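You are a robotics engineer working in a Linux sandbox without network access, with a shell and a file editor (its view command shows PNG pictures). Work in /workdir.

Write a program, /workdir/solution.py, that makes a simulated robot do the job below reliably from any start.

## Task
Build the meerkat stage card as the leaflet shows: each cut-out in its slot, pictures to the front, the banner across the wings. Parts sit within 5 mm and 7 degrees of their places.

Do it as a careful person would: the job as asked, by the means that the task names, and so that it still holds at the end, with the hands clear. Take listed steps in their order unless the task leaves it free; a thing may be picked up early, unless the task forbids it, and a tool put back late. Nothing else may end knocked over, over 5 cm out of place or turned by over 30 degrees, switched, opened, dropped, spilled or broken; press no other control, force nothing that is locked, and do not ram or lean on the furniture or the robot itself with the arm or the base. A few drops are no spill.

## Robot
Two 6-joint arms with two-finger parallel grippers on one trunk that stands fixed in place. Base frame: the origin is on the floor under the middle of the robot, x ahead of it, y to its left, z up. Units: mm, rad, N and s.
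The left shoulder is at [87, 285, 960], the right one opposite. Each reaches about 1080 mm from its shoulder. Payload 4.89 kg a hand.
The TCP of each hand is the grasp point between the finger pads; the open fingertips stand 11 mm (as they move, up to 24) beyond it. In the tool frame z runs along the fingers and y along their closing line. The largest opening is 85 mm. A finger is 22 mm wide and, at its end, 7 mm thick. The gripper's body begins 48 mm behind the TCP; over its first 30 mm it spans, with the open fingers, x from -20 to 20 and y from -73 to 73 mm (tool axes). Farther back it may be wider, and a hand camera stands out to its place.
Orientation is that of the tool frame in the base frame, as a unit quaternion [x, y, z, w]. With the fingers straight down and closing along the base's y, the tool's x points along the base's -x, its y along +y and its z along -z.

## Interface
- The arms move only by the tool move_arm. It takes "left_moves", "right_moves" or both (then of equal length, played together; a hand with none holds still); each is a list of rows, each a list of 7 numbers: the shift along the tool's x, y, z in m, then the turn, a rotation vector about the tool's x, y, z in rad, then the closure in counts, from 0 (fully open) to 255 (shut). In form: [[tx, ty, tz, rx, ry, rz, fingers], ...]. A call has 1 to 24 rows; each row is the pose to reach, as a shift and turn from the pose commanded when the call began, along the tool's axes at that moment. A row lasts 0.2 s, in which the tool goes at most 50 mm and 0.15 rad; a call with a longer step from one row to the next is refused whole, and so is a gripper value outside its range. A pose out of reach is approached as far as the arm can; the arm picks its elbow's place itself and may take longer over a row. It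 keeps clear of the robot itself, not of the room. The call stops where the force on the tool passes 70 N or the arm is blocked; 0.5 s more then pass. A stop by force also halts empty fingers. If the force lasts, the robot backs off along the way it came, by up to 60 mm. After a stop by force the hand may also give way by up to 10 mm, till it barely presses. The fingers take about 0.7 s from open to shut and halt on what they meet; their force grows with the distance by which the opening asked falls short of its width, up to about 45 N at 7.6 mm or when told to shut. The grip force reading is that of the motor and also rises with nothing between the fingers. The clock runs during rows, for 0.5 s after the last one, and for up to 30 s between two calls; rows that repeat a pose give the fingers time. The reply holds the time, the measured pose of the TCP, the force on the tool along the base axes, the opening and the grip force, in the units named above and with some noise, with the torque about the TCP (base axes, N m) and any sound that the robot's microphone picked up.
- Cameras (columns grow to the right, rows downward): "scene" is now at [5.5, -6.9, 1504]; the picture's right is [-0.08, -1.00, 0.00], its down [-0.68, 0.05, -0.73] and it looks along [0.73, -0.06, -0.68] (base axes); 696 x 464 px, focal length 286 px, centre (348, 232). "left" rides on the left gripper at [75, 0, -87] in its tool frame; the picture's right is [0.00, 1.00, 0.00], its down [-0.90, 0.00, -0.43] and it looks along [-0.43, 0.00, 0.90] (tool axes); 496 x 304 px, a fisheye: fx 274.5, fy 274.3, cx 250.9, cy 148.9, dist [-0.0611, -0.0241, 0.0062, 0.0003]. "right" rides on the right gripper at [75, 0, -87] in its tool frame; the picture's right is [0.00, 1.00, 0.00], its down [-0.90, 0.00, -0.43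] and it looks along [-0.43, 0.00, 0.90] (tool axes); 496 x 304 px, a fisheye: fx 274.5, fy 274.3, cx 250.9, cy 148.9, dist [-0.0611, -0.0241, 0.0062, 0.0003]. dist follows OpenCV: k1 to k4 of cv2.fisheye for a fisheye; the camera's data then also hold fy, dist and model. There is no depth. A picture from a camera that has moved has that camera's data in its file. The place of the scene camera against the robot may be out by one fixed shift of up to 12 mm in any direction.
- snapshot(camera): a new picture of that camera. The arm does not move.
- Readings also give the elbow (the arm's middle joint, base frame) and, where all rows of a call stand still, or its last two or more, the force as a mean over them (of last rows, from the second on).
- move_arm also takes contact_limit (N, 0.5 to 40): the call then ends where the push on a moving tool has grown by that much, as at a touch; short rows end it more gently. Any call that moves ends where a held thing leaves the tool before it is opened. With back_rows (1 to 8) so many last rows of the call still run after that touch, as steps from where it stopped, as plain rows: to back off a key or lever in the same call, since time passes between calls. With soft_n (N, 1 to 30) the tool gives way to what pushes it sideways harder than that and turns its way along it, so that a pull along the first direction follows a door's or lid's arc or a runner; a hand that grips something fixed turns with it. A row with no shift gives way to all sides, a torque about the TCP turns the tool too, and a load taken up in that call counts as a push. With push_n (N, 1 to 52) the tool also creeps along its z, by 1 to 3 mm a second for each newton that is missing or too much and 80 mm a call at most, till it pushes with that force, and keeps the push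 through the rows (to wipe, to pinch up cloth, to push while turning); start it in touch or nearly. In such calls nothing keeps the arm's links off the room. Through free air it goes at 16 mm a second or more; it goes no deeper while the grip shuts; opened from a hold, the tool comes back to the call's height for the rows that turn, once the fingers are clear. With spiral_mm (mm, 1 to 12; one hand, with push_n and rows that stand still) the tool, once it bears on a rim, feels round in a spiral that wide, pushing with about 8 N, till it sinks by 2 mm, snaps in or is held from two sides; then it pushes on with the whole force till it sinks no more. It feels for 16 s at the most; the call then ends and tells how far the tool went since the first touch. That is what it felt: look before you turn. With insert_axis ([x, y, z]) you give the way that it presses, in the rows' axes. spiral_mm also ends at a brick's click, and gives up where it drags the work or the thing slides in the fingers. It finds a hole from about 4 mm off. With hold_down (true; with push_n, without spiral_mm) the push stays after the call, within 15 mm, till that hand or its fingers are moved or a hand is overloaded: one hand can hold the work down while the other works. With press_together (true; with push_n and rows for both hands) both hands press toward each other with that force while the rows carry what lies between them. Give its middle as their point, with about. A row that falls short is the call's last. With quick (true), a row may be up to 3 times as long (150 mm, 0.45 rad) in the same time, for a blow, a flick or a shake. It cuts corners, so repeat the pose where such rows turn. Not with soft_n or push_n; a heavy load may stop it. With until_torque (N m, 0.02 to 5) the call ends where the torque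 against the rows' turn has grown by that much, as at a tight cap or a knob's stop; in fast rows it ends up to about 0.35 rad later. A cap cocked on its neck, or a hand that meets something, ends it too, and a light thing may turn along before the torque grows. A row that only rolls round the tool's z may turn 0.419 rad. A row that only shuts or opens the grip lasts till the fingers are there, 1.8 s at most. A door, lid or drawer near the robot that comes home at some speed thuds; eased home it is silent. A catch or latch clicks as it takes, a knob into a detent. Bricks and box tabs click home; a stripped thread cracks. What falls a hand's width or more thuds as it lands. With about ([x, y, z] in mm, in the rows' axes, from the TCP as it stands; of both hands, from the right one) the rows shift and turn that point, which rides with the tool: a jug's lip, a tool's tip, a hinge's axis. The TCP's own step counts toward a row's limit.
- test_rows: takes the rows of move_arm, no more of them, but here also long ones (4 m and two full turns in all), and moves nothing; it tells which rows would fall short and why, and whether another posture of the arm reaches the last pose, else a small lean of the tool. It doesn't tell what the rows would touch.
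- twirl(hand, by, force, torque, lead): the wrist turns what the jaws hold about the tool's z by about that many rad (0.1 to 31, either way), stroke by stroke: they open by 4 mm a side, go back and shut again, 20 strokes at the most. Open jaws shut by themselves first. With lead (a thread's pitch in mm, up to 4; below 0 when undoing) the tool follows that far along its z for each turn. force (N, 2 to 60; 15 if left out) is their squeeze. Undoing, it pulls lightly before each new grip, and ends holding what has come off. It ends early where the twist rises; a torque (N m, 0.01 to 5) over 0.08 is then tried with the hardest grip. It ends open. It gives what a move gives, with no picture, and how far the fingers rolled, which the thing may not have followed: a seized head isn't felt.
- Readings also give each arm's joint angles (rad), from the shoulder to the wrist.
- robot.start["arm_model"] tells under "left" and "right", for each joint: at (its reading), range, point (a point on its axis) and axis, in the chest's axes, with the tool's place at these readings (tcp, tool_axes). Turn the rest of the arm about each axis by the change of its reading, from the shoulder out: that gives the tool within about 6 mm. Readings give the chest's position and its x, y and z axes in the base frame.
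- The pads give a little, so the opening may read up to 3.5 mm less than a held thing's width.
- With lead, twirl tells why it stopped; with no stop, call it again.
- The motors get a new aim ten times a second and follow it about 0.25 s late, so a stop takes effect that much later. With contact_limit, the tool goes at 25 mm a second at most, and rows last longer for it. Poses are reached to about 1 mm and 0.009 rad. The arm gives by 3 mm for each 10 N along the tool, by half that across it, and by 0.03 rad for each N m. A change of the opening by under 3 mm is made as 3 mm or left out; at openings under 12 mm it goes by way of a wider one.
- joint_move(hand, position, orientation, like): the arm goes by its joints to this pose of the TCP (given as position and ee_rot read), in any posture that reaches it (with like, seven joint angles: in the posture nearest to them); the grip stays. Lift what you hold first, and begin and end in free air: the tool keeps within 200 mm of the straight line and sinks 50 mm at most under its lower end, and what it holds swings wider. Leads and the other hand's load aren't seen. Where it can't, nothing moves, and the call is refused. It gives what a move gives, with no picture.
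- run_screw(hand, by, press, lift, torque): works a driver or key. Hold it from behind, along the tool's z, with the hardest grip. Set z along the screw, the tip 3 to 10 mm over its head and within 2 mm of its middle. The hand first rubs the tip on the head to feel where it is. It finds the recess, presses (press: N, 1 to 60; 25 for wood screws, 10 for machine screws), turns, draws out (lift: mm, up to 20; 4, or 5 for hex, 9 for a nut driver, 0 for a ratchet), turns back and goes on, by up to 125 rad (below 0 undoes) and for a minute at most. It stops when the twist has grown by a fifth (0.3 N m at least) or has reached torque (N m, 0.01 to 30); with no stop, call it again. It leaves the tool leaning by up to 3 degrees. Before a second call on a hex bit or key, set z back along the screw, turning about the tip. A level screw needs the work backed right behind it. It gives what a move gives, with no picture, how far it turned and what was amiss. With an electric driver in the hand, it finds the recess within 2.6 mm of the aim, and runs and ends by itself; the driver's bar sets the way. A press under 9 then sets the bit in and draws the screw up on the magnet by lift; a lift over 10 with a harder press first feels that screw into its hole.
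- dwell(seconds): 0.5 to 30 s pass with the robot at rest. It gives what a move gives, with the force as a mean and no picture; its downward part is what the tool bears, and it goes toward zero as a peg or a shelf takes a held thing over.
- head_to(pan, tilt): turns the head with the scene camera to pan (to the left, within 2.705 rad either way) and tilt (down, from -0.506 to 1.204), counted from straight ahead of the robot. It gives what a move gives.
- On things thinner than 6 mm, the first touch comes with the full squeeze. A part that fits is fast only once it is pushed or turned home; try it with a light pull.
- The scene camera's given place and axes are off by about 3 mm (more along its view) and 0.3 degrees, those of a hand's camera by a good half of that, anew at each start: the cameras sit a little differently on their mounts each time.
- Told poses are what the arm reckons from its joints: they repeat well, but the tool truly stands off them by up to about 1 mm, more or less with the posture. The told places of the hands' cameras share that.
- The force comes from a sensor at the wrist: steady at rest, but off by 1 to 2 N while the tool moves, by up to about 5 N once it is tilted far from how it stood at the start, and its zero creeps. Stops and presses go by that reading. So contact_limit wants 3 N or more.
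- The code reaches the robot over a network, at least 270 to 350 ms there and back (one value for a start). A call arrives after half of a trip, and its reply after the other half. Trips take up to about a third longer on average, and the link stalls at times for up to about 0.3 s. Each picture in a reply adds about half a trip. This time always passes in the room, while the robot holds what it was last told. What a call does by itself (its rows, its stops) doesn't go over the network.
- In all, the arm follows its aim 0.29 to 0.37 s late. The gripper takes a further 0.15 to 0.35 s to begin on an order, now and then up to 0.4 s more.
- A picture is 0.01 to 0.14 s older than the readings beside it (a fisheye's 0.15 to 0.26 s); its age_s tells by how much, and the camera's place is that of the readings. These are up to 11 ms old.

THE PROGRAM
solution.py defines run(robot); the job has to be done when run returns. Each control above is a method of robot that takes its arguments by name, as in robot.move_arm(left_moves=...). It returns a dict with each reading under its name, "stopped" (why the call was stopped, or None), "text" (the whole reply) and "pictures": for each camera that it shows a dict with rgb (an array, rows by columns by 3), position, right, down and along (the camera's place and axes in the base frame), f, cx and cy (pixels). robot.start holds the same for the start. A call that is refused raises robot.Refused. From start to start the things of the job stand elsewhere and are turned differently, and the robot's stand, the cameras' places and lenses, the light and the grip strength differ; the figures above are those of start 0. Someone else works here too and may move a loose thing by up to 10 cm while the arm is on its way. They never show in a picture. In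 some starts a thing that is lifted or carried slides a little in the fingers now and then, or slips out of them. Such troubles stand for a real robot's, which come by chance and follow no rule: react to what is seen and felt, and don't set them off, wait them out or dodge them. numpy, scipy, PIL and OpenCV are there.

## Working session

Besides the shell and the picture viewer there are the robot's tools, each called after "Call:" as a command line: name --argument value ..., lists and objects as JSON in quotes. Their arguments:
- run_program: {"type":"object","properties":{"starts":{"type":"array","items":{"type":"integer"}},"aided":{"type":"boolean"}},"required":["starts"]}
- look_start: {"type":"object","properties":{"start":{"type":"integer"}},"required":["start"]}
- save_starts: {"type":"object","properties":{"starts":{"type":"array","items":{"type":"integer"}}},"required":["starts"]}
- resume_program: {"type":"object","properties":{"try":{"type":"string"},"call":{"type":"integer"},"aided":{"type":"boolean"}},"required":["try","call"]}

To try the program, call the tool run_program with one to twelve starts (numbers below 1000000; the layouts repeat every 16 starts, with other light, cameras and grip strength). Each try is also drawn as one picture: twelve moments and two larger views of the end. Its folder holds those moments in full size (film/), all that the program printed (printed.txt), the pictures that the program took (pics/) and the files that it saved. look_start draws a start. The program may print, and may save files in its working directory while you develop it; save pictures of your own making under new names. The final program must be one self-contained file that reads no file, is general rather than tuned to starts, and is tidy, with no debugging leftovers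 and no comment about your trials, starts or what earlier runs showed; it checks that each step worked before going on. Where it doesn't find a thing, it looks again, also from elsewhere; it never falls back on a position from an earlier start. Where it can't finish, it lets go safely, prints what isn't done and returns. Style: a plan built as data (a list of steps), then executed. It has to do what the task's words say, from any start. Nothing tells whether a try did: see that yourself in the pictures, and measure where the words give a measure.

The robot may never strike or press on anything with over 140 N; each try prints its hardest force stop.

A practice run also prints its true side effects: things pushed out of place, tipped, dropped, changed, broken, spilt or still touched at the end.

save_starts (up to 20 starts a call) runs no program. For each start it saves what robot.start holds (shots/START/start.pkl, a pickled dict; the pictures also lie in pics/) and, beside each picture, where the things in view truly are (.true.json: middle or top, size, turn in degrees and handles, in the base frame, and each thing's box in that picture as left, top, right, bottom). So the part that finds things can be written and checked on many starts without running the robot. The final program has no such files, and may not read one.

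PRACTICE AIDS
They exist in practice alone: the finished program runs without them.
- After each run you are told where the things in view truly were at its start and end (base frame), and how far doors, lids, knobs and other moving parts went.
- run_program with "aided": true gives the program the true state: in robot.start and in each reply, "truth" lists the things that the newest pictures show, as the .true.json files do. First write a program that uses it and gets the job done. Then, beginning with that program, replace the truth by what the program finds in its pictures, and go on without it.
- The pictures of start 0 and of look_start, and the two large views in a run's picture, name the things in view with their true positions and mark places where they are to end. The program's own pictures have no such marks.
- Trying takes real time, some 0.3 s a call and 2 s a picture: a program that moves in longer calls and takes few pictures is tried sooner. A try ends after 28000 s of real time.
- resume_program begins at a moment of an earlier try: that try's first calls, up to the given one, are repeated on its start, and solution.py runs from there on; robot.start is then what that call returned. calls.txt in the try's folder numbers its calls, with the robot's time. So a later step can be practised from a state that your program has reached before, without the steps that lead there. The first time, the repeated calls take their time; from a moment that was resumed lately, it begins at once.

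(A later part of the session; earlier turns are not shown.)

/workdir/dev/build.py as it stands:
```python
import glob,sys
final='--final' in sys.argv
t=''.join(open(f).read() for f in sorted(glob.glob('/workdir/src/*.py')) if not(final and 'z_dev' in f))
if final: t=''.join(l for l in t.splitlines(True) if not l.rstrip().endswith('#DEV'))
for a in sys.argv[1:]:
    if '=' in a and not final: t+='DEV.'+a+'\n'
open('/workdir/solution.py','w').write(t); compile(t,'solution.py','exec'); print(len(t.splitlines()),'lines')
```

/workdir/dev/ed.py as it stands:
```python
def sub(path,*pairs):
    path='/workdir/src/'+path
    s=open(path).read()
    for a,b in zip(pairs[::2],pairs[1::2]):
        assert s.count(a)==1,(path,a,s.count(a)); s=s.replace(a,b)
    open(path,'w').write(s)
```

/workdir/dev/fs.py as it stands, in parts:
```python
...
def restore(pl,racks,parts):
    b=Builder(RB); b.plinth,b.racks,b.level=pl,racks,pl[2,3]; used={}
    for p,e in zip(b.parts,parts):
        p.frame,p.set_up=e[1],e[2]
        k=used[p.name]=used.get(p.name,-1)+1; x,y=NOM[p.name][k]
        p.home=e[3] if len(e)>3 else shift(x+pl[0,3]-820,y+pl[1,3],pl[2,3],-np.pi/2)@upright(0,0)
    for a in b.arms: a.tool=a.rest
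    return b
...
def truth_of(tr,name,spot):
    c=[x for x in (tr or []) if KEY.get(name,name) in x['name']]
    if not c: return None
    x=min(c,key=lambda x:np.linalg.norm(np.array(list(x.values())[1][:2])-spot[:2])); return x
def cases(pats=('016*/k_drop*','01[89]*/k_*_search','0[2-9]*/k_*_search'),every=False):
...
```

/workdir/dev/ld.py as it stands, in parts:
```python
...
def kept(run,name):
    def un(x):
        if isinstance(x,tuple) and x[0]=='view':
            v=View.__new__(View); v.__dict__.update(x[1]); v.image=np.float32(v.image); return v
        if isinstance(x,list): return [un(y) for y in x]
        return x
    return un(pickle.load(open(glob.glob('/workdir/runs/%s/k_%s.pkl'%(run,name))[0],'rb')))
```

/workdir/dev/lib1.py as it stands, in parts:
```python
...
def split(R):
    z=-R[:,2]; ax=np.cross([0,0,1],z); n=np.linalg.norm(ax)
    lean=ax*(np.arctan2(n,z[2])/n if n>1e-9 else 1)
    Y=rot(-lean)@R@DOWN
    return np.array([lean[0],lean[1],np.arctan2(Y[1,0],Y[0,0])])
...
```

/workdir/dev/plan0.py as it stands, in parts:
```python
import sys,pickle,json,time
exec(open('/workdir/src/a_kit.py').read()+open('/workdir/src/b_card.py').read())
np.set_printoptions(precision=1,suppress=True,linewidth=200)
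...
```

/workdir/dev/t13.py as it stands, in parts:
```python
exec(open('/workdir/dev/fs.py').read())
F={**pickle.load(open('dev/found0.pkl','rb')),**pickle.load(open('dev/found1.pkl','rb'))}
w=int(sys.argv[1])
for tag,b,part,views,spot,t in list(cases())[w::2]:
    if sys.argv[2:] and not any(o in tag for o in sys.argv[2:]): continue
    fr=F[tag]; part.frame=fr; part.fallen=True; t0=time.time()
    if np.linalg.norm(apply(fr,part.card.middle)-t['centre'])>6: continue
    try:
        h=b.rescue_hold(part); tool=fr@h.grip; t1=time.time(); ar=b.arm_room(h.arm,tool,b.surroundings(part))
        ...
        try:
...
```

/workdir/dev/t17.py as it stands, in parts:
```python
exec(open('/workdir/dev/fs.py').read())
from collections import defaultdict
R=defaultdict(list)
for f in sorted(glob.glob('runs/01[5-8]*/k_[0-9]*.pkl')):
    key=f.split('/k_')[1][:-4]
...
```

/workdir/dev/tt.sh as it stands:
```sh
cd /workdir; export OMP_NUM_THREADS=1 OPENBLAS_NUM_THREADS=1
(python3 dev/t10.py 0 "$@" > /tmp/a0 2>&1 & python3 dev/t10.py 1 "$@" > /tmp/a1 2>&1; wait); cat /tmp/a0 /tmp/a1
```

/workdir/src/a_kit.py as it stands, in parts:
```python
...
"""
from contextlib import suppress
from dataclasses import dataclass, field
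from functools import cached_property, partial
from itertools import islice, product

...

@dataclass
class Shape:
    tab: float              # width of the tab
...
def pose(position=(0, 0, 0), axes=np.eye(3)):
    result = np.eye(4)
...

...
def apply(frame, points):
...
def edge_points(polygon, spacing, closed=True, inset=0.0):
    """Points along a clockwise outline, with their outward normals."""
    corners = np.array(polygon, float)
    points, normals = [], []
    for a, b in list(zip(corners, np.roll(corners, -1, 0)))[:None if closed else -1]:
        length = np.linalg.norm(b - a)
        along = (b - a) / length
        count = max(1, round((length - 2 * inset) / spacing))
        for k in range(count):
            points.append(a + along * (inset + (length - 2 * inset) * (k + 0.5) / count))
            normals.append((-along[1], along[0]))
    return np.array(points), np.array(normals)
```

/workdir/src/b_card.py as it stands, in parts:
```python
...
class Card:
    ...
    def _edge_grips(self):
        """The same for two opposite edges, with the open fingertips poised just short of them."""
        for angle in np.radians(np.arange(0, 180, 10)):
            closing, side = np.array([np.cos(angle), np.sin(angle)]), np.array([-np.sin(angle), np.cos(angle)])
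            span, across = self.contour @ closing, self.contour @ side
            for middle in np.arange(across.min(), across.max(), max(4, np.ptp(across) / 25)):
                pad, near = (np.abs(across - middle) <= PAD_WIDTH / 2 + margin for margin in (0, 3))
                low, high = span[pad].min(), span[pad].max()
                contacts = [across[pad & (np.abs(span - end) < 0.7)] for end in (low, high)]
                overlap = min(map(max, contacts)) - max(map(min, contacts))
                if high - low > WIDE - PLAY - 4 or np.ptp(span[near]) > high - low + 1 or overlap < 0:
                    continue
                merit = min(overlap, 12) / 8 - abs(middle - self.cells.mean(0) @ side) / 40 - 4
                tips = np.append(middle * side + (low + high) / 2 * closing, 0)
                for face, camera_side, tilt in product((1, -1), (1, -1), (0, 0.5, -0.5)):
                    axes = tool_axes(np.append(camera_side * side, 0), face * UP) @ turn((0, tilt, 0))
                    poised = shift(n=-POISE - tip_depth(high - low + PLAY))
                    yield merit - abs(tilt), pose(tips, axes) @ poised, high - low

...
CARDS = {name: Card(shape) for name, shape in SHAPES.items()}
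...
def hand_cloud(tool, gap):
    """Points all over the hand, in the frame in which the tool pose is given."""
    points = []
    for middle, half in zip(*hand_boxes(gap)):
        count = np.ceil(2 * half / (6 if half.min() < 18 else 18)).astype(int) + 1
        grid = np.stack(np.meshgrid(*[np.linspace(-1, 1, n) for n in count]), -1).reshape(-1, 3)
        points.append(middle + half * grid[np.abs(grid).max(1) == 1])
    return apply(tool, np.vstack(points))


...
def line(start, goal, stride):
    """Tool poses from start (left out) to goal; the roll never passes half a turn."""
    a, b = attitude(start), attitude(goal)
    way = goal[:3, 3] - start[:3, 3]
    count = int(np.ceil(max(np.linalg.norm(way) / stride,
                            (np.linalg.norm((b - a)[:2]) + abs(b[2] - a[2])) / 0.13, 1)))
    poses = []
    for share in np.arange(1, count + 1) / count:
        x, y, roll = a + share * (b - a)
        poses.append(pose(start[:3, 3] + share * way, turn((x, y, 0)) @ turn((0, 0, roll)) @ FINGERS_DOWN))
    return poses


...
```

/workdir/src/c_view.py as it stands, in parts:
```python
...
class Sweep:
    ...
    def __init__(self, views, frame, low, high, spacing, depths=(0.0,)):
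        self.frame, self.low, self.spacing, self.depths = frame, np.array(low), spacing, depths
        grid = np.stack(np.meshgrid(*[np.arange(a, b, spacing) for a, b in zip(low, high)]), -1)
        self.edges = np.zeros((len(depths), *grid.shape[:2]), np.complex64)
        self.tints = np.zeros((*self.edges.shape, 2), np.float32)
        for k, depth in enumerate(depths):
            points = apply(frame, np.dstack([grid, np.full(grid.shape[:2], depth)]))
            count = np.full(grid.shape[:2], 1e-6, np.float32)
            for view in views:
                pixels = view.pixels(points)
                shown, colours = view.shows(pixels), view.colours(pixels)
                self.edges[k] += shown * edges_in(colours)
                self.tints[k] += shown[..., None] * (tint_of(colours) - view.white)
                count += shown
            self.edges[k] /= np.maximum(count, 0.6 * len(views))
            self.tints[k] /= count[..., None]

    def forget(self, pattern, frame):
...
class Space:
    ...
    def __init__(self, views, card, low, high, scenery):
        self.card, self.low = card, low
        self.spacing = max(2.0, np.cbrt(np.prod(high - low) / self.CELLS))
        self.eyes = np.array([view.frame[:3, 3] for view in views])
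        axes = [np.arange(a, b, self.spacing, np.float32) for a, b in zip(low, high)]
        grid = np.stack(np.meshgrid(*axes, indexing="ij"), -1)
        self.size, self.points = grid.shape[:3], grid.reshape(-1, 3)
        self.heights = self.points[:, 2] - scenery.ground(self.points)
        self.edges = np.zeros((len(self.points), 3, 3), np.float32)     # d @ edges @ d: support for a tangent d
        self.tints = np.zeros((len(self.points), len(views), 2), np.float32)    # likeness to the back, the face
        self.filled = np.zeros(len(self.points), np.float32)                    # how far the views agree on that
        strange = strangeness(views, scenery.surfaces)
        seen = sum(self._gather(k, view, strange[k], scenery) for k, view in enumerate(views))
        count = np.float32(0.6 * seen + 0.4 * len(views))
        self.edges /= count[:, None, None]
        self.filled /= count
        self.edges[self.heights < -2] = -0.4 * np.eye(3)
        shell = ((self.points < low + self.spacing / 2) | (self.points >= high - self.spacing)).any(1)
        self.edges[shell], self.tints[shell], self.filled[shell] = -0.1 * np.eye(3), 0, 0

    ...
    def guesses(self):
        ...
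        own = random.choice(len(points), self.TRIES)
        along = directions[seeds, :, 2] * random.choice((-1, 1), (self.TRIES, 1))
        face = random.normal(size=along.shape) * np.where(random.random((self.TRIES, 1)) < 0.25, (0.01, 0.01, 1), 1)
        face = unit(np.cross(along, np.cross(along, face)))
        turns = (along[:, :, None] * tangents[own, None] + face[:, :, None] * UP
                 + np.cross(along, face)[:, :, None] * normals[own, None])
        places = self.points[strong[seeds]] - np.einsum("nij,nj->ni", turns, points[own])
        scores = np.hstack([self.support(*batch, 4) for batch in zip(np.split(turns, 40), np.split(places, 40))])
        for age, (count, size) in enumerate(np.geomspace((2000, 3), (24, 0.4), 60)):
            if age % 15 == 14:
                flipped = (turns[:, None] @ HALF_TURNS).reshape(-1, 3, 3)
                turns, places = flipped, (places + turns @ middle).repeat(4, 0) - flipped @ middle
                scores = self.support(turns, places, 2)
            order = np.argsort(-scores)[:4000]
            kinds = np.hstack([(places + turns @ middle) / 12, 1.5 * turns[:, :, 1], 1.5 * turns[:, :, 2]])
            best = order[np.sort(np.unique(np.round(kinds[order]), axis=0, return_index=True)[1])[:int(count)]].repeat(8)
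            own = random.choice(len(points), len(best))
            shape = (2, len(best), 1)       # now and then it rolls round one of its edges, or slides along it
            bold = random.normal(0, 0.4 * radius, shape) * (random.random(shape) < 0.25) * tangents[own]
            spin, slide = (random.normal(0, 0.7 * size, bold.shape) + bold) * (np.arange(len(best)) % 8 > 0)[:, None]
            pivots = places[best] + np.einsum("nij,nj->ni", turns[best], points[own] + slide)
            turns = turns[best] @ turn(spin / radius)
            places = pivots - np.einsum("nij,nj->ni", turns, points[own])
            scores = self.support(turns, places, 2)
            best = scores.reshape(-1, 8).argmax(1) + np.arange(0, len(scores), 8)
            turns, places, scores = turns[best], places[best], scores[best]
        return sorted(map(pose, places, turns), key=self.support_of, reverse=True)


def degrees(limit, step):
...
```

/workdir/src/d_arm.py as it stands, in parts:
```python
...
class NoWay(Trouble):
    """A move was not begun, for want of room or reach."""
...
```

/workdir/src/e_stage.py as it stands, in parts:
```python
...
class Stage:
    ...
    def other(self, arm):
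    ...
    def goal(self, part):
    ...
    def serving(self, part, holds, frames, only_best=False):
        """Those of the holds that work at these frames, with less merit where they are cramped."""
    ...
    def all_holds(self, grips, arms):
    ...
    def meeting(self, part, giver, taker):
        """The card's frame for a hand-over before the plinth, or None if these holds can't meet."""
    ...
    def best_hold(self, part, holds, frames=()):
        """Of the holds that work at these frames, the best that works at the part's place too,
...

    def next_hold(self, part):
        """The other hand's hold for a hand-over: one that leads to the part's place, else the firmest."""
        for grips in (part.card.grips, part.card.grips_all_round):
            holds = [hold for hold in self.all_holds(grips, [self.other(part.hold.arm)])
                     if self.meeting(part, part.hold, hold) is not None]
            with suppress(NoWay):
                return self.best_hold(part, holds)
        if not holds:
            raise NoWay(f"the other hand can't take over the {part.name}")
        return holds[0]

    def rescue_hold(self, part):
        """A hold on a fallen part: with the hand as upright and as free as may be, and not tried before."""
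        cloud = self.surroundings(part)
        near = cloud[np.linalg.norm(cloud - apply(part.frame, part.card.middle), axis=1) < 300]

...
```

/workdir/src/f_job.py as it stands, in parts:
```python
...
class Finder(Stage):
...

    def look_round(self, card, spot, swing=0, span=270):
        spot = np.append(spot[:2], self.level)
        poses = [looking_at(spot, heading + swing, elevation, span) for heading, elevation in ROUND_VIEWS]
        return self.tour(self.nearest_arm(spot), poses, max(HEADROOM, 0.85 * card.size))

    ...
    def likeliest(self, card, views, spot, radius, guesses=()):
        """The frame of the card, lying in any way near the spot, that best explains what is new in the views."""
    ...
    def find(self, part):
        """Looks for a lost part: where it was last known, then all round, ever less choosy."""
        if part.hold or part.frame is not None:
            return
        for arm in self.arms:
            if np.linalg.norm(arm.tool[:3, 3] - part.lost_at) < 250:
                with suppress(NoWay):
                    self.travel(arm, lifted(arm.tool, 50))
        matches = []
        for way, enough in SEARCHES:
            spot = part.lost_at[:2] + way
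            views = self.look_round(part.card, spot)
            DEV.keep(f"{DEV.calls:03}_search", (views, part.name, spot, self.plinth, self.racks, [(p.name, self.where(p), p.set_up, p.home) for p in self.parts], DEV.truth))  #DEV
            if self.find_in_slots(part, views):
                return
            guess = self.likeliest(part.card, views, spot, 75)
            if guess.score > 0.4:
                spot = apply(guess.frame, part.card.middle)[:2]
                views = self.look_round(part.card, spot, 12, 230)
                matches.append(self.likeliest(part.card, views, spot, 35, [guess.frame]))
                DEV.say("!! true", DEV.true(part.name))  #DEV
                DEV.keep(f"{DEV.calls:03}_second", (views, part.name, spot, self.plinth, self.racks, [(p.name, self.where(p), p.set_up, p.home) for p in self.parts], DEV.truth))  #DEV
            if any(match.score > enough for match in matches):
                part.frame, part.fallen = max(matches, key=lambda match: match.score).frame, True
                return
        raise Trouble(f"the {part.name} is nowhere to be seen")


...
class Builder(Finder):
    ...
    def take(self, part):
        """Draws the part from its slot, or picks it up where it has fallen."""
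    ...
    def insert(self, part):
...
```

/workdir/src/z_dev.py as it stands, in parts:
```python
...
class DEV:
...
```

View /workdir/pics/a.png

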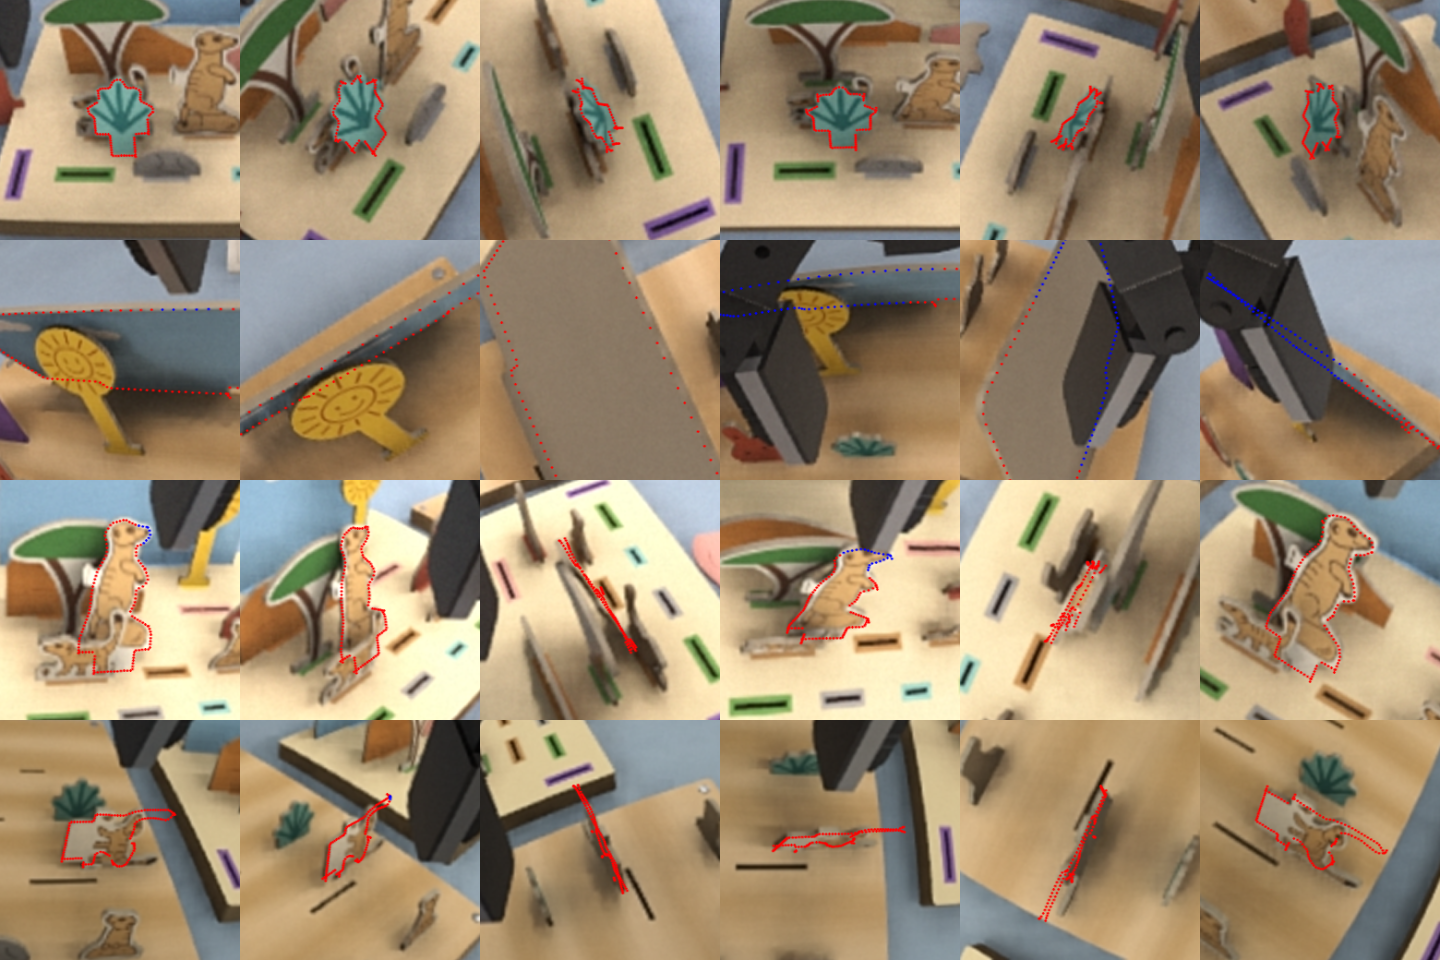

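```bash
cd /workdir && python3 - <<'E'
import sys; sys.path.insert(0,'dev')
from ed import sub
sub('c_view.py','''            order = np.argsort(-scores)[:4000]
            kinds = np.hstack([(places + turns @ middle) / 12, 1.5 * turns[:, :, 1], 1.5 * turns[:, :, 2]])
            best = order[np.sort(np.unique(np.round(kinds[order]), axis=0, return_index=True)[1])[:int(count)]].repeat(8)
''','''            best = varied(scores, turns, places + turns @ middle)[:int(count)].repeat(8)
''',
'''        return sorted(map(pose, places, turns), key=self.support_of, reverse=True)
''','''        return [pose(places[k], turns[k]) for k in varied(scores, turns, places + turns @ middle)]
''',
'''@dataclass
class Scenery:''','''def varied(scores, turns, middles):
    """Orders tries by their scores, without near doubles and less well where many crowd together."""
    order = np.argsort(-scores)[:8000]
    kinds = np.hstack([middles / 12, 1.5 * turns[:, :, 1], 1.5 * turns[:, :, 2]])[order]
    order = order[np.sort(np.unique(np.round(kinds), axis=0, return_index=True)[1])]
    crowds = defaultdict(count)
    rivals = [next(crowds[tuple(spot)]) for spot in np.round(middles[order, :2] / 50).tolist()]
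    return order[np.argsort(CROWD * np.log1p(rivals) - scores[order])]


CROWD = 0.05  #DEV


@dataclass
class Scenery:''',
'''for age, (count, size) in''','''for age, (number, size) in''','[:int(count)]','[:int(number)]',
'''        count = np.float32(0.6 * seen + 0.4 * len(views))
        self.edges /= count[:, None, None]
        self.filled /= count
''','''        total = np.float32(0.6 * seen + 0.4 * len(views))
        self.edges /= total[:, None, None]
        self.filled /= total
''','''            count = np.full(grid.shape[:2], 1e-6, np.float32)
''','''            seen = np.full(grid.shape[:2], 1e-6, np.float32)
''','''                count += shown
            self.edges[k] /= np.maximum(count, 0.6 * len(views))
            self.tints[k] /= count[..., None]
''','''                seen += shown
            self.edges[k] /= np.maximum(seen, 0.6 * len(views))
            self.tints[k] /= seen[..., None]
''')
sub('a_kit.py','''from contextlib import suppress
''','''from collections import defaultdict
from contextlib import suppress
''','import islice, product','import count, islice, product',
'''        count = max(1, round((length - 2 * inset) / spacing))
        for k in range(count):
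            points.append(a + along * (inset + (length - 2 * inset) * (k + 0.5) / count))
''','''        number = max(1, round((length - 2 * inset) / spacing))
        for k in range(number):
            points.append(a + along * (inset + (length - 2 * inset) * (k + 0.5) / number))
''')
sub('b_card.py','''        count = np.ceil(2 * half / (6 if half.min() < 18 else 18)).astype(int) + 1
        grid = np.stack(np.meshgrid(*[np.linspace(-1, 1, n) for n in count]), -1).reshape(-1, 3)
''','''        sizes = np.ceil(2 * half / (6 if half.min() < 18 else 18)).astype(int) + 1
        grid = np.stack(np.meshgrid(*[np.linspace(-1, 1, size) for size in sizes]), -1).reshape(-1, 3)
''','''    count = int(np.ceil(max(np.linalg.norm(way) / stride,
                            (np.linalg.norm((b - a)[:2]) + abs(b[2] - a[2])) / 0.13, 1)))
    poses = []
    for share in np.arange(1, count + 1) / count:
''','''    rows = np.ceil(max(np.linalg.norm(way) / stride, (np.linalg.norm((b - a)[:2]) + abs(b[2] - a[2])) / 0.13, 1))
    poses = []
    for share in np.arange(1, rows + 1) / rows:
''')
sub('f_job.py','''    def look_round(self, card, spot, swing=0, span=270):
        spot = np.append(spot[:2], self.level)
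''','''    def look_round(self, card, spot, swing=0, span=250):
        spot, span = np.append(spot[:2], self.level), span + 0.4 * card.size
''','spot, 12, 230)','spot, 12, 210)')
E
time bash dev/tt.sh
```

```text
021_69_281 trotting BAD e4 t93(81) 0.33 0.54
021_70_189 trotting BAD e23 t68(90) 0.32 0.51
29 ok 39/60 26/67 77/94 63/87f 55/72 72/92f 74/90f 59/73 79/79f 61/86 64/69 66/85f 67/93 60/77 49/77 42/79f 73/93 70/91 76/86 47/85f 59/96f 53/66 61/74f 53/86f 44/89f 78/93f 25/66 76/94f 64/92f 10s
019_57_072 sky BAD e9 t152(29) 0.22 0.52
021_73_614 banner BAD e221 t90(37) 0.30 0.64
28 ok 38/82f 67/88f 35/64 30/72 34/42 57/77f 36/87f 44/82f 50/73 59/67 65/85f 64/84f 71/90F 55/82 39/77f 73/91 69/91 73/81f 39/67 50/80f 63/87f 49/89f 58/88f 23/76 57/94f 41/69 36/84 34/77 9s
real	5m0.166s
user	9m2.093s
sys	0m28.884s
```

```bash
cd /workdir && cat > dev/t19.py <<'E'
exec(open('/workdir/dev/fs.py').read())
w=int(sys.argv[1]); last=[None]; DEV.say=staticmethod(lambda *a: last.__setitem__(0,a)); seen=set(); L=[]
for f in sorted(glob.glob('runs/0*/k_*_second.pkl')):
    run=f.split('/')[1]; n=int(f.split('/k_')[1][:3]); prev=[g for g in sorted(glob.glob('runs/%s/k_*_search.pkl'%run)) if int(g.split('/k_')[1][:3])<n][-1]
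    v2,name,spot,pl,racks,parts,tr=kept(run,f.split('/k_')[1][:-4]); t=truth_of(tr,name,spot)
    if t is None or np.linalg.norm(spot-t['centre'][:2])>40: continue
    sig=(run,name,tuple(np.round(np.array(t['centre'])/12)))
    if sig in seen: continue
    seen.add(sig); L.append((run,f,prev))
for run,f,prev in L[w::2]:
    v2,name,spot,pl,racks,parts,tr=kept(run,f.split('/k_')[1][:-4]); t=truth_of(tr,name,spot); v1=kept(run,prev.split('/k_')[1][:-4])[0]
    b=restore(pl,racks,parts); card=CARDS[name]; s=''
    for views in (v2,v1+v2):
        m=b.likeliest(card,views,spot,35); fr=m.frame; a=last[0]
        s+=' e%.0f t%.0f %.0f/%.0f;'%(np.linalg.norm(apply(fr,card.middle)-t['centre']),np.degrees(np.arccos(fr[2,1]))-t['tilt'],100*a[1],100*a[2])
    print(run[1:3],run[9:],name[:5],s,end=' | ',flush=True)
E
export OMP_NUM_THREADS=1 OPENBLAS_NUM_THREADS=1; (python3 dev/t19.py 0 > /tmp/a0 2>&1 & python3 dev/t19.py 1 > /tmp/a1 2>&1; wait); cat /tmp/a0 /tmp/a1
```

```text
Traceback (most recent call last):
  File "/workdir/dev/t19.py", line 5, in <module>
    v2,name,spot,pl,racks,parts,tr=kept(run,f.split('/k_')[1][:-4]); t=truth_of(tr,name,spot)
    ^^^^^^^^^^^^^^^^^^^^^^^^^^^^^^
ValueError: not enough values to unpack (expected 7, got 5)
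Traceback (most recent call last):
  File "/workdir/dev/t19.py", line 5, in <module>
    v2,name,spot,pl,racks,parts,tr=kept(run,f.split('/k_')[1][:-4]); t=truth_of(tr,name,spot)
    ^^^^^^^^^^^^^^^^^^^^^^^^^^^^^^
ValueError: not enough values to unpack (expected 7, got 5)
```

```bash
cd /workdir && sed -i "s#runs/0\*/k_\*_second#runs/02*/k_*_second#" dev/t19.py; export OMP_NUM_THREADS=1 OPENBLAS_NUM_THREADS=1; (python3 dev/t19.py 0 > /tmp/a0 2>&1 & python3 dev/t19.py 1 > /tmp/a1 2>&1; wait); cat /tmp/a0 /tmp/a1 | tail -8
```

```text
20 64 grass  e1 t-2 75/89; e2 t-2 75/86; | 20 69 high   e1 t0 49/91; e1 t0 49/87; | 20 73 sky  e1 t0 64/96; e1 t0 63/96; | 21 65 sun  e2 t-0 55/67; e3 t-1 54/67; | 21 65 stand  e2 t0 70/78; e2 t0 66/76; | 21 69 low d  e1 t-0 68/84; e1 t-0 64/85; | 21 69 trott  e3 t2 45/60; e1 t1 45/59; | 21 69 banne  e1 t-0 55/97; e1 t-0 56/96; | 21 70 wing  e1 t1 52/64; e1 t0 49/65; | 21 73 sun  e1 t-1 51/76; e1 t-1 51/79; | 21 73 aloe  e1 t2 34/67; e2 t1 34/73; | 20 64 wing  e1 t0 89/95; e1 t0 89/90; | 20 70 sun  e2 t1 41/66; e2 t2 39/66; | 20 73 tree  e1 t-0 48/82; e1 t0 49/82; | 21 65 low d  e1 t-0 67/90; e1 t-0 64/86; | 21 65 grass  e1 t0 49/85; e1 t0 49/86; | 21 69 low d  e1 t-0 57/87; e1 t-0 58/87; | 21 69 banne  e0 t0 58/88; e1 t0 57/89; | 21 70 trott  e2 t2 36/55; e1 t-0 35/68; | 21 70 banne  e1 t-0 88/94; e1 t-0 88/95; | 21 73 tree  e2 t2 25/66; e2 t2 25/64; | 21 73 wing  e1 t-0 84/94; e1 t-0 82/94; | 
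```

```bash
cd /workdir && python3 - <<'E'
import sys; sys.path.insert(0,'dev')
from ed import sub
sub('f_job.py','''                views = self.look_round(part.card, spot, 12, 210)
''','''                views += self.look_round(part.card, spot, 12, 210)
''')
sub('b_card.py','''            for middle in np.arange(across.min(), across.max(), max(4, np.ptp(across) / 25)):
''','''            for middle in np.linspace(across.min() - 3, across.max() + 3, int(min(np.ptp(across) / 4 + 3, 28))):
''')
E
export OMP_NUM_THREADS=1 OPENBLAS_NUM_THREADS=1; time (python3 dev/t13.py 0 > /tmp/a0 2>&1 & python3 dev/t13.py 1 > /tmp/a1 2>&1; wait); cat /tmp/a0 /tmp/a1
```

```text
24_02 high  s87 w3 t3 m2.5 a124 >1 3s | 24_08 stand s29 w3 t62 m-1.0 a2 >0 2s | 24_14 wing s15 w38 t15 m0.0 a127 >2 8s | 25_07 meerk s0 w54 t0 m-1.9 a125 >1 4s | 25_13 wing s30 w38 t30 m0.0 a151 >1 4s | 29_03 low d s0 w55 t0 m-1.9 a117 >1 4s | 29_09 bould s0 w36 t0 m-1.5 a138 >1 3s | 30_01 sun s86 w3 t39 m-3.0 a54 >1 3s | 30_07 meerk s0 w34 t0 m-2.9 a119 >1 4s | 37_04 termi s44 w44 t44 m-1.4 a43 >1 4s | 54_406 wing s86 w3 t33 m0.5 a167 >0 1s | 56_288 grass s0 w42 t0 m-1.6 a125 >1 3s | 56_426 wing s15 w38 t15 m0.0 a147 >1 4s | 58_087 sun s86 w3 t22 m0.6 a81 >1 4s | 58_341 aloe s21 w14 t21 m-2.5 a114 >1 4s | 58_409 aloe s0 w47 t0 m-3.1 a100 >2 6s | 61_087 sun s26 w46 t26 m-2.1 a132 >1 3s | 61_195 sun s23 w46 t23 m-2.5 a142 >1 5s | 64_133 grass s38 w42 t38 m-1.7 a55 >1 3s | 69_101 high  s0 w66 t0 m-2.2 a101 >1 5s | 73_073 sky s0 NOWAY 0s | 65_087 sun s87 w3 t10 m0.5 a97 >1 4s | 65_307 stand s0 w43 t0 m-1.2 a114 >1 5s | 69_148 low d s0 w55 t0 m-2.2 a97 >3 14s | 69_281 trott s89 w3 t33 m0.6 a91 >1 3s | 69_724 banne s0 w38 t0 m-1.8 a175 >1 5s | 70_459 banne s0 w38 t0 m-1.7 a177 >1 5s | 73_209 tree s65 w3 t25 m2.5 a181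 >0 1s | 73_530 wing s0 w38 t0 m-1.2 a145 >2 6s | 73_687 banne s0 w38 t0 m-1.7 a100 >1 5s | 24_05 tree s0 w51 t0 m-2.0 a131 >1 5s | 24_11 grass s0 w42 t0 m-1.7 a129 >1 3s | 25_04 termi s88 w3 t25 m1.7 a99 >0 1s | 25_10 aloe s68 w36 t39 m-3.4 a65 >2 6s | 29_00 sky s60 w3 t30 m2.5 a170 >1 2s | 29_06 trott s0 w46 t0 m-2.1 a121 >1 6s | 29_12 grass s0 w42 t0 m-1.6 a141 >1 3s | 30_04 termi s0 w44 t0 m-2.3 a96 >1 4s | 37_01 sun s86 w3 t5 m0.6 a99 >1 4s | 54_373 wing s87 w3 t13 m0.7 a175 >1 2s | 56_254 grass s0 w42 t0 m-1.6 a129 >1 3s | 56_328 grass s0 w42 t0 m-1.6 a122 >1 3s | 58_175 termi s3 w45 t3 m-1.2 a111 >1 3s | 58_375 aloe s22 w14 t22 m-2.4 a114 >1 4s | 58_499 aloe s0 w47 t0 m-3.1 a85 >2 6s | 61_121 sun s25 w46 t25 m-2.1 a136 >1 3s | 61_229 sun s22 w46 t22 m-2.7 a143 >1 5s | 64_172 wing s0 w38 t0 m-1.2 a174 >1 3s | 70_087 sun s89 w3 t1 m2.0 a116 >1 3s | 73_283 tree s0 w51 t0 m-1.8 a136 >1 4s | 65_163 low d s0 w53 t0 m-1.4 a113 >3 15s | 65_414 grass s0 w42 t0 m-1.6 a144 >1 4s | 69_181 low d s0 w55 t0 m-1.9 a112 >5 25s | 69_364 stand s74 w3 t27 m-1.3 a96 >0 2s | 69_825 banne s0 w38 t0 m-1.7 a107 >1 5s | 70_371 wing s55 w3 t56 m-0.5 a96 >2 6s | 73_087 sun s86 w3 t29 m0.2 a72 >3 9s | 73_410 aloe s87 w3 t3 m0.7 a123 >1 2s | 
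real	2m23.682s
user	4m25.711s
sys	0m1.853s
```

```bash
cd /workdir && cat > dev/t15.py <<'E'
exec(open('/workdir/dev/fs.py').read())
from collections import Counter
F={**pickle.load(open('dev/found0.pkl','rb')),**pickle.load(open('dev/found1.pkl','rb'))}
tag,b,part,views,spot,t=[c for c in cases(('021_start69/k_181_search',))][0]
def ln(h): c=h.grip[:3,2]; return h.arm.side[0],round(np.degrees(np.arctan2(c[0],-c[1]))),apply(h.grip,(0,0,24))[:2].round().tolist(),int(np.sign(h.grip[2,1]))
part.frame=F[tag]; part.fallen=True; h=b.rescue_hold(part); part.take(h); h.arm.gap=h.width
last=b.serving(part,b.all_holds(part.card.grips,b.arms),[b.goal(part)]); print(len(last),[ln(x) for x in last[::len(last)//4]])
for n in range(4):
    print(ln(h)); h=b.next_hold(part); part.take(h); h.arm.gap=3
R=[x for x in b.all_holds(part.card.grips_all_round,[b.arms[0]]) if not x.by_edges]
print(len(R),Counter((ln(x)[1],ln(x)[3]) for x in R if any(b.meeting(part,x,y) is not None for y in last[::3])))
E
python3 dev/t15.py
```

```text
81 [('r', -40, [15.0, 24.0], -1), ('r', -40, [30.0, 25.0], -1), ('r', -40, [33.0, 28.0], -1), ('r', -20, [45.0, 17.0], -1), ('r', -50, [25.0, 36.0], -1)]
('l', 180, [8.0, 14.0], 0)
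('r', 60, [-6.0, 22.0], 1)
('l', 0, [18.0, 28.0], 1)
('r', -100, [-6.0, -12.0], 1)
658 Counter({(60, 1): 19, (60, -1): 19, (-120, 1): 19, (-120, -1): 19, (40, -1): 18, (-160, 1): 18, (-160, -1): 18, (-140, 1): 18, (-140, -1): 18, (80, 1): 18, (80, -1): 18, (40, 1): 16, (-100, 1): 15, (-100, -1): 14, (20, -1): 13, (20, 1): 7, (-80, 1): 4})
```

```bash
cd /workdir && python3 - <<'E'
import sys; sys.path.insert(0,'dev')
from ed import sub
sub('e_stage.py','''    def next_hold(self, part):
        """The other hand's hold for a hand-over: one that leads to the part's place, else the firmest."""
        for grips in (part.card.grips, part.card.grips_all_round):
            holds = [hold for hold in self.all_holds(grips, [self.other(part.hold.arm)])
                     if self.meeting(part, part.hold, hold) is not None]
            with suppress(NoWay):
                return self.best_hold(part, holds)
        if not holds:
            raise NoWay(f"the other hand can't take over the {part.name}")
        return holds[0]
''','''    def next_hold(self, part):
        """The other hand's hold for a hand-over, with at most two more to follow."""
        def takers(giver):
            return [hold for hold in self.all_holds(grips, [self.other(giver.arm)])
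                    if self.meeting(part, giver, hold) is not None]

        for grips in (part.card.grips, part.card.grips_all_round):
            with suppress(NoWay):
                return self.best_hold(part, takers(part.hold))
        for hold in takers(part.hold)[:60:5]:
            with suppress(NoWay):
                self.best_hold(part, takers(hold))
                return hold
        raise NoWay(f"the other hand can't take over the {part.name}")
''')
sub('c_view.py','''CROWD * np.log1p''','''0.05 * np.log1p''','''CROWD = 0.05  #DEV


''','')
E
python3 dev/t13.py 0 69_148 69_181 65_163 73_087 & python3 dev/t13.py 1 69_148 69_181 65_163 73_087; wait; python3 dev/build.py SABOTAGE=0.3
```

```text
69_148 low d s0 w55 t0 m-2.2 a97 >3 15s | 65_163 low d s0 w53 t0 m-1.4 a113 >3 16s | 69_181 low d s0 w55 t0 m-1.9 a112 >3 22s | 73_087 sun s86 w3 t29 m0.2 a72 >3 11s | 1803 lines
```

Call:
run_program --starts '[80,84,86,89]' --aided true

```text
start 80: the program ran to its end; ended at 2331 s after 994 calls; force stops 1, the hardest at 107 N; side effects: stage sentry on the floor; picture: runs/022_start80/film.png
truly, at the start (base frame, mm): sky panel middle [915.0, 275.0, 807.0], turned -90.0 degrees; sun cut-out middle [860.0, 235.0, 800.0], turned -90.0 degrees; high dune cut-out middle [805.0, -335.0, 777.0], turned -90.0 degrees; low dune cut-out middle [750.0, 230.0, 772.0], turned -90.0 degrees; tree cut-out middle [860.0, -240.0, 793.0], turned -90.0 degrees; termite mound cut-out middle [805.0, 275.0, 781.0], turned -90.0 degrees; trotting meerkat cut-out middle [750.0, 330.0, 777.0], turned -90.0 degrees; standing meerkat cut-out middle [805.0, 337.0, 790.0], turned -90.0 degrees; meerkat pup cut-out middle [695.0, 213.0, 771.0], turned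 -90.0 degrees; grass cut-out middle [695.0, 335.0, 762.0], turned -90.0 degrees; grass cut-out middle [805.0, -225.0, 762.0], turned -90.0 degrees; boulder cut-out middle [695.0, 275.0, 762.0], turned -90.0 degrees; aloe cut-out middle [805.0, 213.0, 768.0], turned -90.0 degrees; purple wing middle [860.0, 335.0, 811.0], turned -90.0 degrees; purple wing middle [860.0, -350.0, 811.0], turned -90.0 degrees; greeting banner middle [750.0, -295.0, 763.0], turned -90.0 degrees
truly, at the end (base frame, mm): sky panel middle [877.0, -42.0, 752.0], turned -97.0 degrees; sun cut-out middle [781.0, -78.0, 800.0], turned -97.0 degrees; high dune cut-out middle [763.0, 21.0, 777.0], turned -97.0 degrees; low dune cut-out middle [751.0, -75.0, 772.0], turned -97.0 degrees; tree cut-out middle [737.0, 34.0, 793.0], turned -97.0 degrees; termite mound cut-out middle [721.0, -90.0, 781.0], turned -97.0 degrees; trotting meerkat cut-out middle [708.0, 29.0, 776.0], turned -97.0 degrees; standing meerkat cut-out middle [460.0, 20.0, 1.0], turned 80.0 degrees; meerkat pup cut-out middle [646.0, 5.0, 759.0], turned -95.0 degrees; grass cut-out middle [681.0, 54.0, 762.0], turned -97.0 degrees; grass cut-out middle [663.0, -86.0, 762.0], turned -98.0 degrees; boulder cut-out middle [675.0, 8.0, 762.0], turned -97.0 degrees; aloe cut-out middle [593.0, 13.0, 757.0], turned -97.0 degrees; purple wing middle [686.0, 93.0, 811.0], turned -8.0 degrees; purple wing middle [657.0, -125.0, 811.0], turned 173.0 degrees; greeting banner middle [671.0, -17.0, 867.0], turned -97.0 degrees
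set up the tree: the tree slipped out of the fingers
set up the trotting meerkat: the trotting meerkat slipped out of the fingers
set up the trotting meerkat: the right hand missed the trotting meerkat
set up the trotting meerkat: the trotting meerkat can't be made out in the fingers
set up the trotting meerkat: the right hand missed the trotting meerkat
set up the trotting meerkat: the right hand missed the trotting meerkat
set up the meerkat pup: the left arm did not get through: stopped in row 8 (left hand): the force on the tool passed its limit at 107 N (the readings are from after the stop); the commanded pose is now the measured one
set up the meerkat pup: the left arm did not get through: it fell short
set up the meerkat pup: the plinth is not in sight
set up the meerkat pup: the plinth is not in sight
set up the meerkat pup: the plinth is not in sight
set up the standing meerkat: the left hand has no free way
set up the standing meerkat: the standing meerkat doesn't go into its slot
set up the standing meerkat: the standing meerkat doesn't go into its slot
set up the standing meerkat: the standing meerkat doesn't go into its slot
set up the standing meerkat: the standing meerkat doesn't go into its slot
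set up the boulder: the boulder doesn't go into its slot
set up the boulder: the boulder doesn't stay over its slot
set up the boulder: the boulder doesn't stand in its place
set up the aloe: the aloe slipped out of the fingers
set up the aloe: the aloe doesn't stay over its slot
set up the aloe: the right hand has no free way
set up the aloe: the aloe can't be made out in the fingers
set up the aloe: the aloe can't be made out in the fingers
set up the banner: the banner slipped out of the fingers
The stage card is built.

start 84: the program ran to its end; ended at 4910 s after 1682 calls; force stops 0; side effects: stage wing0 on the floor; stage wing1 on the floor; picture: runs/022_start84/film.png
truly, at the start (base frame, mm): sky panel middle [965.0, 325.0, 807.0], turned -90.0 degrees; sun cut-out middle [910.0, 285.0, 800.0], turned -90.0 degrees; high dune cut-out middle [855.0, -285.0, 777.0], turned -90.0 degrees; low dune cut-out middle [800.0, 280.0, 772.0], turned -90.0 degrees; tree cut-out middle [910.0, -190.0, 793.0], turned -90.0 degrees; termite mound cut-out middle [855.0, 325.0, 781.0], turned -90.0 degrees; trotting meerkat cut-out middle [800.0, 380.0, 777.0], turned -90.0 degrees; standing meerkat cut-out middle [855.0, 387.0, 790.0], turned -90.0 degrees; meerkat pup cut-out middle [745.0, 263.0, 771.0], turned -90.0 degrees; grass cut-out middle [745.0, 385.0, 762.0], turned -90.0 degrees; grass cut-out middle [855.0, -175.0, 762.0], turned -90.0 degrees; boulder cut-out middle [745.0, 325.0, 762.0], turned -90.0 degrees; aloe cut-out middle [855.0, 263.0, 768.0], turned -90.0 degrees; purple wing middle [910.0, 385.0, 811.0], turned -90.0 degrees; purple wing middle [910.0, -300.0, 811.0], turned -90.0 degrees; greeting banner middle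 [800.0, -245.0, 763.0], turned -90.0 degrees
truly, at the end (base frame, mm): sky panel middle [799.0, 27.0, 759.0], turned -92.0 degrees; sun cut-out middle [920.0, 2.0, 800.0], turned -90.0 degrees; high dune cut-out middle [892.0, 98.0, 777.0], turned -90.0 degrees; low dune cut-out middle [892.0, 2.0, 772.0], turned -90.0 degrees; tree cut-out middle [699.0, 78.0, 748.0], turned -1.0 degrees; termite mound cut-out middle [864.0, -18.0, 781.0], turned -90.0 degrees; trotting meerkat cut-out middle [696.0, 128.0, 741.0], turned -125.0 degrees; standing meerkat cut-out middle [658.0, 68.0, 741.0], turned -46.0 degrees; meerkat pup cut-out middle [713.0, 82.0, 744.0], turned -3.0 degrees; grass cut-out middle [695.0, 41.0, 749.0], turned 7.0 degrees; grass cut-out middle [680.0, 38.0, 750.0], turned -23.0 degrees; boulder cut-out middle [688.0, 49.0, 741.0], turned -90.0 degrees; aloe cut-out middle [675.0, 75.0, 744.0], turned 167.0 degrees; purple wing middle [695.0, 56.0, 1.0], turned 51.0 degrees; purple wing middle [416.0, -52.0, 1.0], turned 113.0 degrees; greeting banner middle [805.0, 50.0, 780.0], turned -90.0 degrees
rt
set up the trotting meerkat: the plinth is not in sight
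set up the trotting meerkat: the plinth is not in sight
set up the trotting meerkat: the plinth is not in sight
set up the trotting meerkat: the fingers missed the trotting meerkat
set up the meerkat pup: the plinth is not in sight
set up the meerkat pup: the plinth is not in sight
set up the meerkat pup: the plinth is not in sight
set up the meerkat pup: the fingers missed the meerkat pup
set up the meerkat pup: the fingers missed the meerkat pup
set up the standing meerkat: the plinth is not in sight
set up the standing meerkat: the plinth is not in sight
set up the standing meerkat: the plinth is not in sight
set up the standing meerkat: the fingers missed the standing meerkat
set up the standing meerkat: the fingers missed the standing meerkat
set up the boulder: the plinth is not in sight
set up the boulder: the plinth is not in sight
set up the boulder: the plinth is not in sight
set up the boulder: the fingers missed the boulder
set up the boulder: the fingers missed the boulder
set up the aloe: the plinth is not in sight
set up the aloe: the plinth is not in sight
set up the aloe: the plinth is not in sight
set up the aloe: the fingers missed the aloe
set up the aloe: the plinth is not in sight
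set up the grass: the plinth is not in sight
set up the grass: the plinth is not in sight
set up the grass: the grass doesn't go into its slot
set up the grass: the plinth is not in sight
set up the grass: the plinth is not in sight
set up the grass: the grass slipped out of the fingers
set up the grass: the plinth is not in sight
set up the grass: the plinth is not in sight
set up the grass: the plinth is not in sight
set up the grass: the right hand missed the grass
set up the wing: the plinth is not in sight
set up the wing: the plinth is not in sight
set up the wing: the plinth is not in sight
set up the wing: the fingers missed the wing
set up the wing: the fingers missed the wing
set up the wing: the wing slipped out of the fingers
set up the wing: the wing slipped out of the fingers
set up the wing: the wing doesn't go into its slot
set up the wing: the wing doesn't go into its slot
set up the wing: the plinth is not in sight
set up the banner: the banner slipped out of the fingers
set up the banner: the plinth is not in sight
set up the banner: the fingers missed the banner
set up the banner: the fingers missed the banner
set up the banner: the plinth is not in sight
The stage card is built.

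start 86: the program ran to its end; ended at 1434 s after 526 calls; force stops 0; side effects: none; picture: runs/022_start86/film.png
truly, at the start (base frame, mm): sky panel middle [915.0, 225.0, 807.0], turned -90.0 degrees; sun cut-out middle [860.0, 185.0, 800.0], turned -90.0 degrees; high dune cut-out middle [805.0, -385.0, 777.0], turned -90.0 degrees; low dune cut-out middle [750.0, 180.0, 772.0], turned -90.0 degrees; tree cut-out middle [860.0, -290.0, 793.0], turned -90.0 degrees; termite mound cut-out middle [805.0, 225.0, 781.0], turned -90.0 degrees; trotting meerkat cut-out middle [750.0, 280.0, 777.0], turned -90.0 degrees; standing meerkat cut-out middle [805.0, 287.0, 790.0], turned -90.0 degrees; meerkat pup cut-out middle [695.0, 163.0, 771.0], turned -90.0 degrees; grass cut-out middle [695.0, 285.0, 762.0], turned -90.0 degrees; grass cut-out middle [805.0, -275.0, 762.0], turned -90.0 degrees; boulder cut-out middle [695.0, 225.0, 762.0], turned -90.0 degrees; aloe cut-out middle [805.0, 163.0, 768.0], turned -90.0 degrees; purple wing middle [860.0, 285.0, 811.0], turned -90.0 degrees; purple wing middle [860.0, -400.0, 811.0], turned -90.0 degrees; greeting banner middle [750.0, -345.0, 763.0], turned -90.0 degrees
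truly, at the end (base frame, mm): sky panel middle [898.0, -50.0, 807.0], turned -90.0 degrees; sun cut-out middle [870.0, -98.0, 800.0], turned -90.0 degrees; high dune cut-out middle [842.0, -2.0, 777.0], turned -90.0 degrees; low dune cut-out middle [842.0, -98.0, 772.0], turned -90.0 degrees; tree cut-out middle [814.0, 8.0, 793.0], turned -90.0 degrees; termite mound cut-out middle [814.0, -118.0, 781.0], turned -90.0 degrees; trotting meerkat cut-out middle [786.0, 6.0, 777.0], turned -90.0 degrees; standing meerkat cut-out middle [786.0, -50.0, 790.0], turned -90.0 degrees; meerkat pup cut-out middle [786.0, -96.0, 771.0], turned -90.0 degrees; grass cut-out middle [756.0, 20.0, 762.0], turned -90.0 degrees; grass cut-out middle [756.0, -120.0, 762.0], turned -90.0 degrees; boulder cut-out middle [756.0, -26.0, 762.0], turned -90.0 degrees; aloe cut-out middle [756.0, -72.0, 768.0], turned -90.0 degrees; purple wing middle [756.0, 60.0, 811.0], turned -180.0 degrees; purple wing middle [756.0, -160.0, 811.0], turned 180.0 degrees; greeting banner middle [756.0, -50.0, 867.0], turned -90.0 degrees
set up the sun: the sun slipped out of the fingers
set up the termite mound: the termite mound slipped out of the fingers
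set up the tree: the tree slipped out of the fingers
set up the trotting meerkat: the trotting meerkat slipped out of the fingers
set up the wing: the wing slipped out of the fingers
The stage card is built.

start 89: the program ran to its end; ended at 1355 s after 521 calls; force stops 0; side effects: none; picture: runs/022_start89/film.png
truly, at the start (base frame, mm): sky panel middle [965.0, 275.0, 807.0], turned -90.0 degrees; sun cut-out middle [910.0, 235.0, 800.0], turned -90.0 degrees; high dune cut-out middle [855.0, -335.0, 777.0], turned -90.0 degrees; low dune cut-out middle [800.0, 230.0, 772.0], turned -90.0 degrees; tree cut-out middle [910.0, -240.0, 793.0], turned -90.0 degrees; termite mound cut-out middle [855.0, 275.0, 781.0], turned -90.0 degrees; trotting meerkat cut-out middle [800.0, 330.0, 777.0], turned -90.0 degrees; standing meerkat cut-out middle [855.0, 337.0, 790.0], turned -90.0 degrees; meerkat pup cut-out middle [745.0, 213.0, 771.0], turned -90.0 degrees; grass cut-out middle [745.0, 335.0, 762.0], turned -90.0 degrees; grass cut-out middle [855.0, -225.0, 762.0], turned -90.0 degrees; boulder cut-out middle [745.0, 275.0, 762.0], turned -90.0 degrees; aloe cut-out middle [855.0, 213.0, 768.0], turned -90.0 degrees; purple wing middle [910.0, 335.0, 811.0], turned -90.0 degrees; purple wing middle [910.0, -350.0, 811.0], turned -90.0 degrees; greeting banner middle [800.0, -295.0, 763.0], turned -90.0 degrees
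truly, at the end (base frame, mm): sky panel middle [948.0, 0.0, 807.0], turned -90.0 degrees; sun cut-out middle [920.0, -48.0, 800.0], turned -90.0 degrees; high dune cut-out middle [892.0, 48.0, 777.0], turned -90.0 degrees; low dune cut-out middle [892.0, -48.0, 772.0], turned -90.0 degrees; tree cut-out middle [864.0, 58.0, 793.0], turned -90.0 degrees; termite mound cut-out middle [864.0, -67.0, 781.0], turned -90.0 degrees; trotting meerkat cut-out middle [836.0, 56.0, 777.0], turned -90.0 degrees; standing meerkat cut-out middle [836.0, 0.0, 790.0], turned -90.0 degrees; meerkat pup cut-out middle [836.0, -46.0, 771.0], turned -90.0 degrees; grass cut-out middle [806.0, 70.0, 762.0], turned -90.0 degrees; grass cut-out middle [806.0, -70.0, 762.0], turned -90.0 degrees; boulder cut-out middle [806.0, 25.0, 762.0], turned -90.0 degrees; aloe cut-out middle [806.0, -22.0, 768.0], turned -90.0 degrees; purple wing middle [805.0, 110.0, 811.0], turned 0.0 degrees; purple wing middle [805.0, -110.0, 811.0], turned 180.0 degrees; greeting banner middle [805.0, -1.0, 867.0], turned -90.0 degrees
set up the high dune: the high dune slipped out of the fingers
set up the trotting meerkat: the trotting meerkat slipped out of the fingers
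set up the boulder: the boulder slipped out of the fingers
set up the grass: the grass slipped out of the fingers
set up the wing: the wing slipped out of the fingers
The stage card is built.
```

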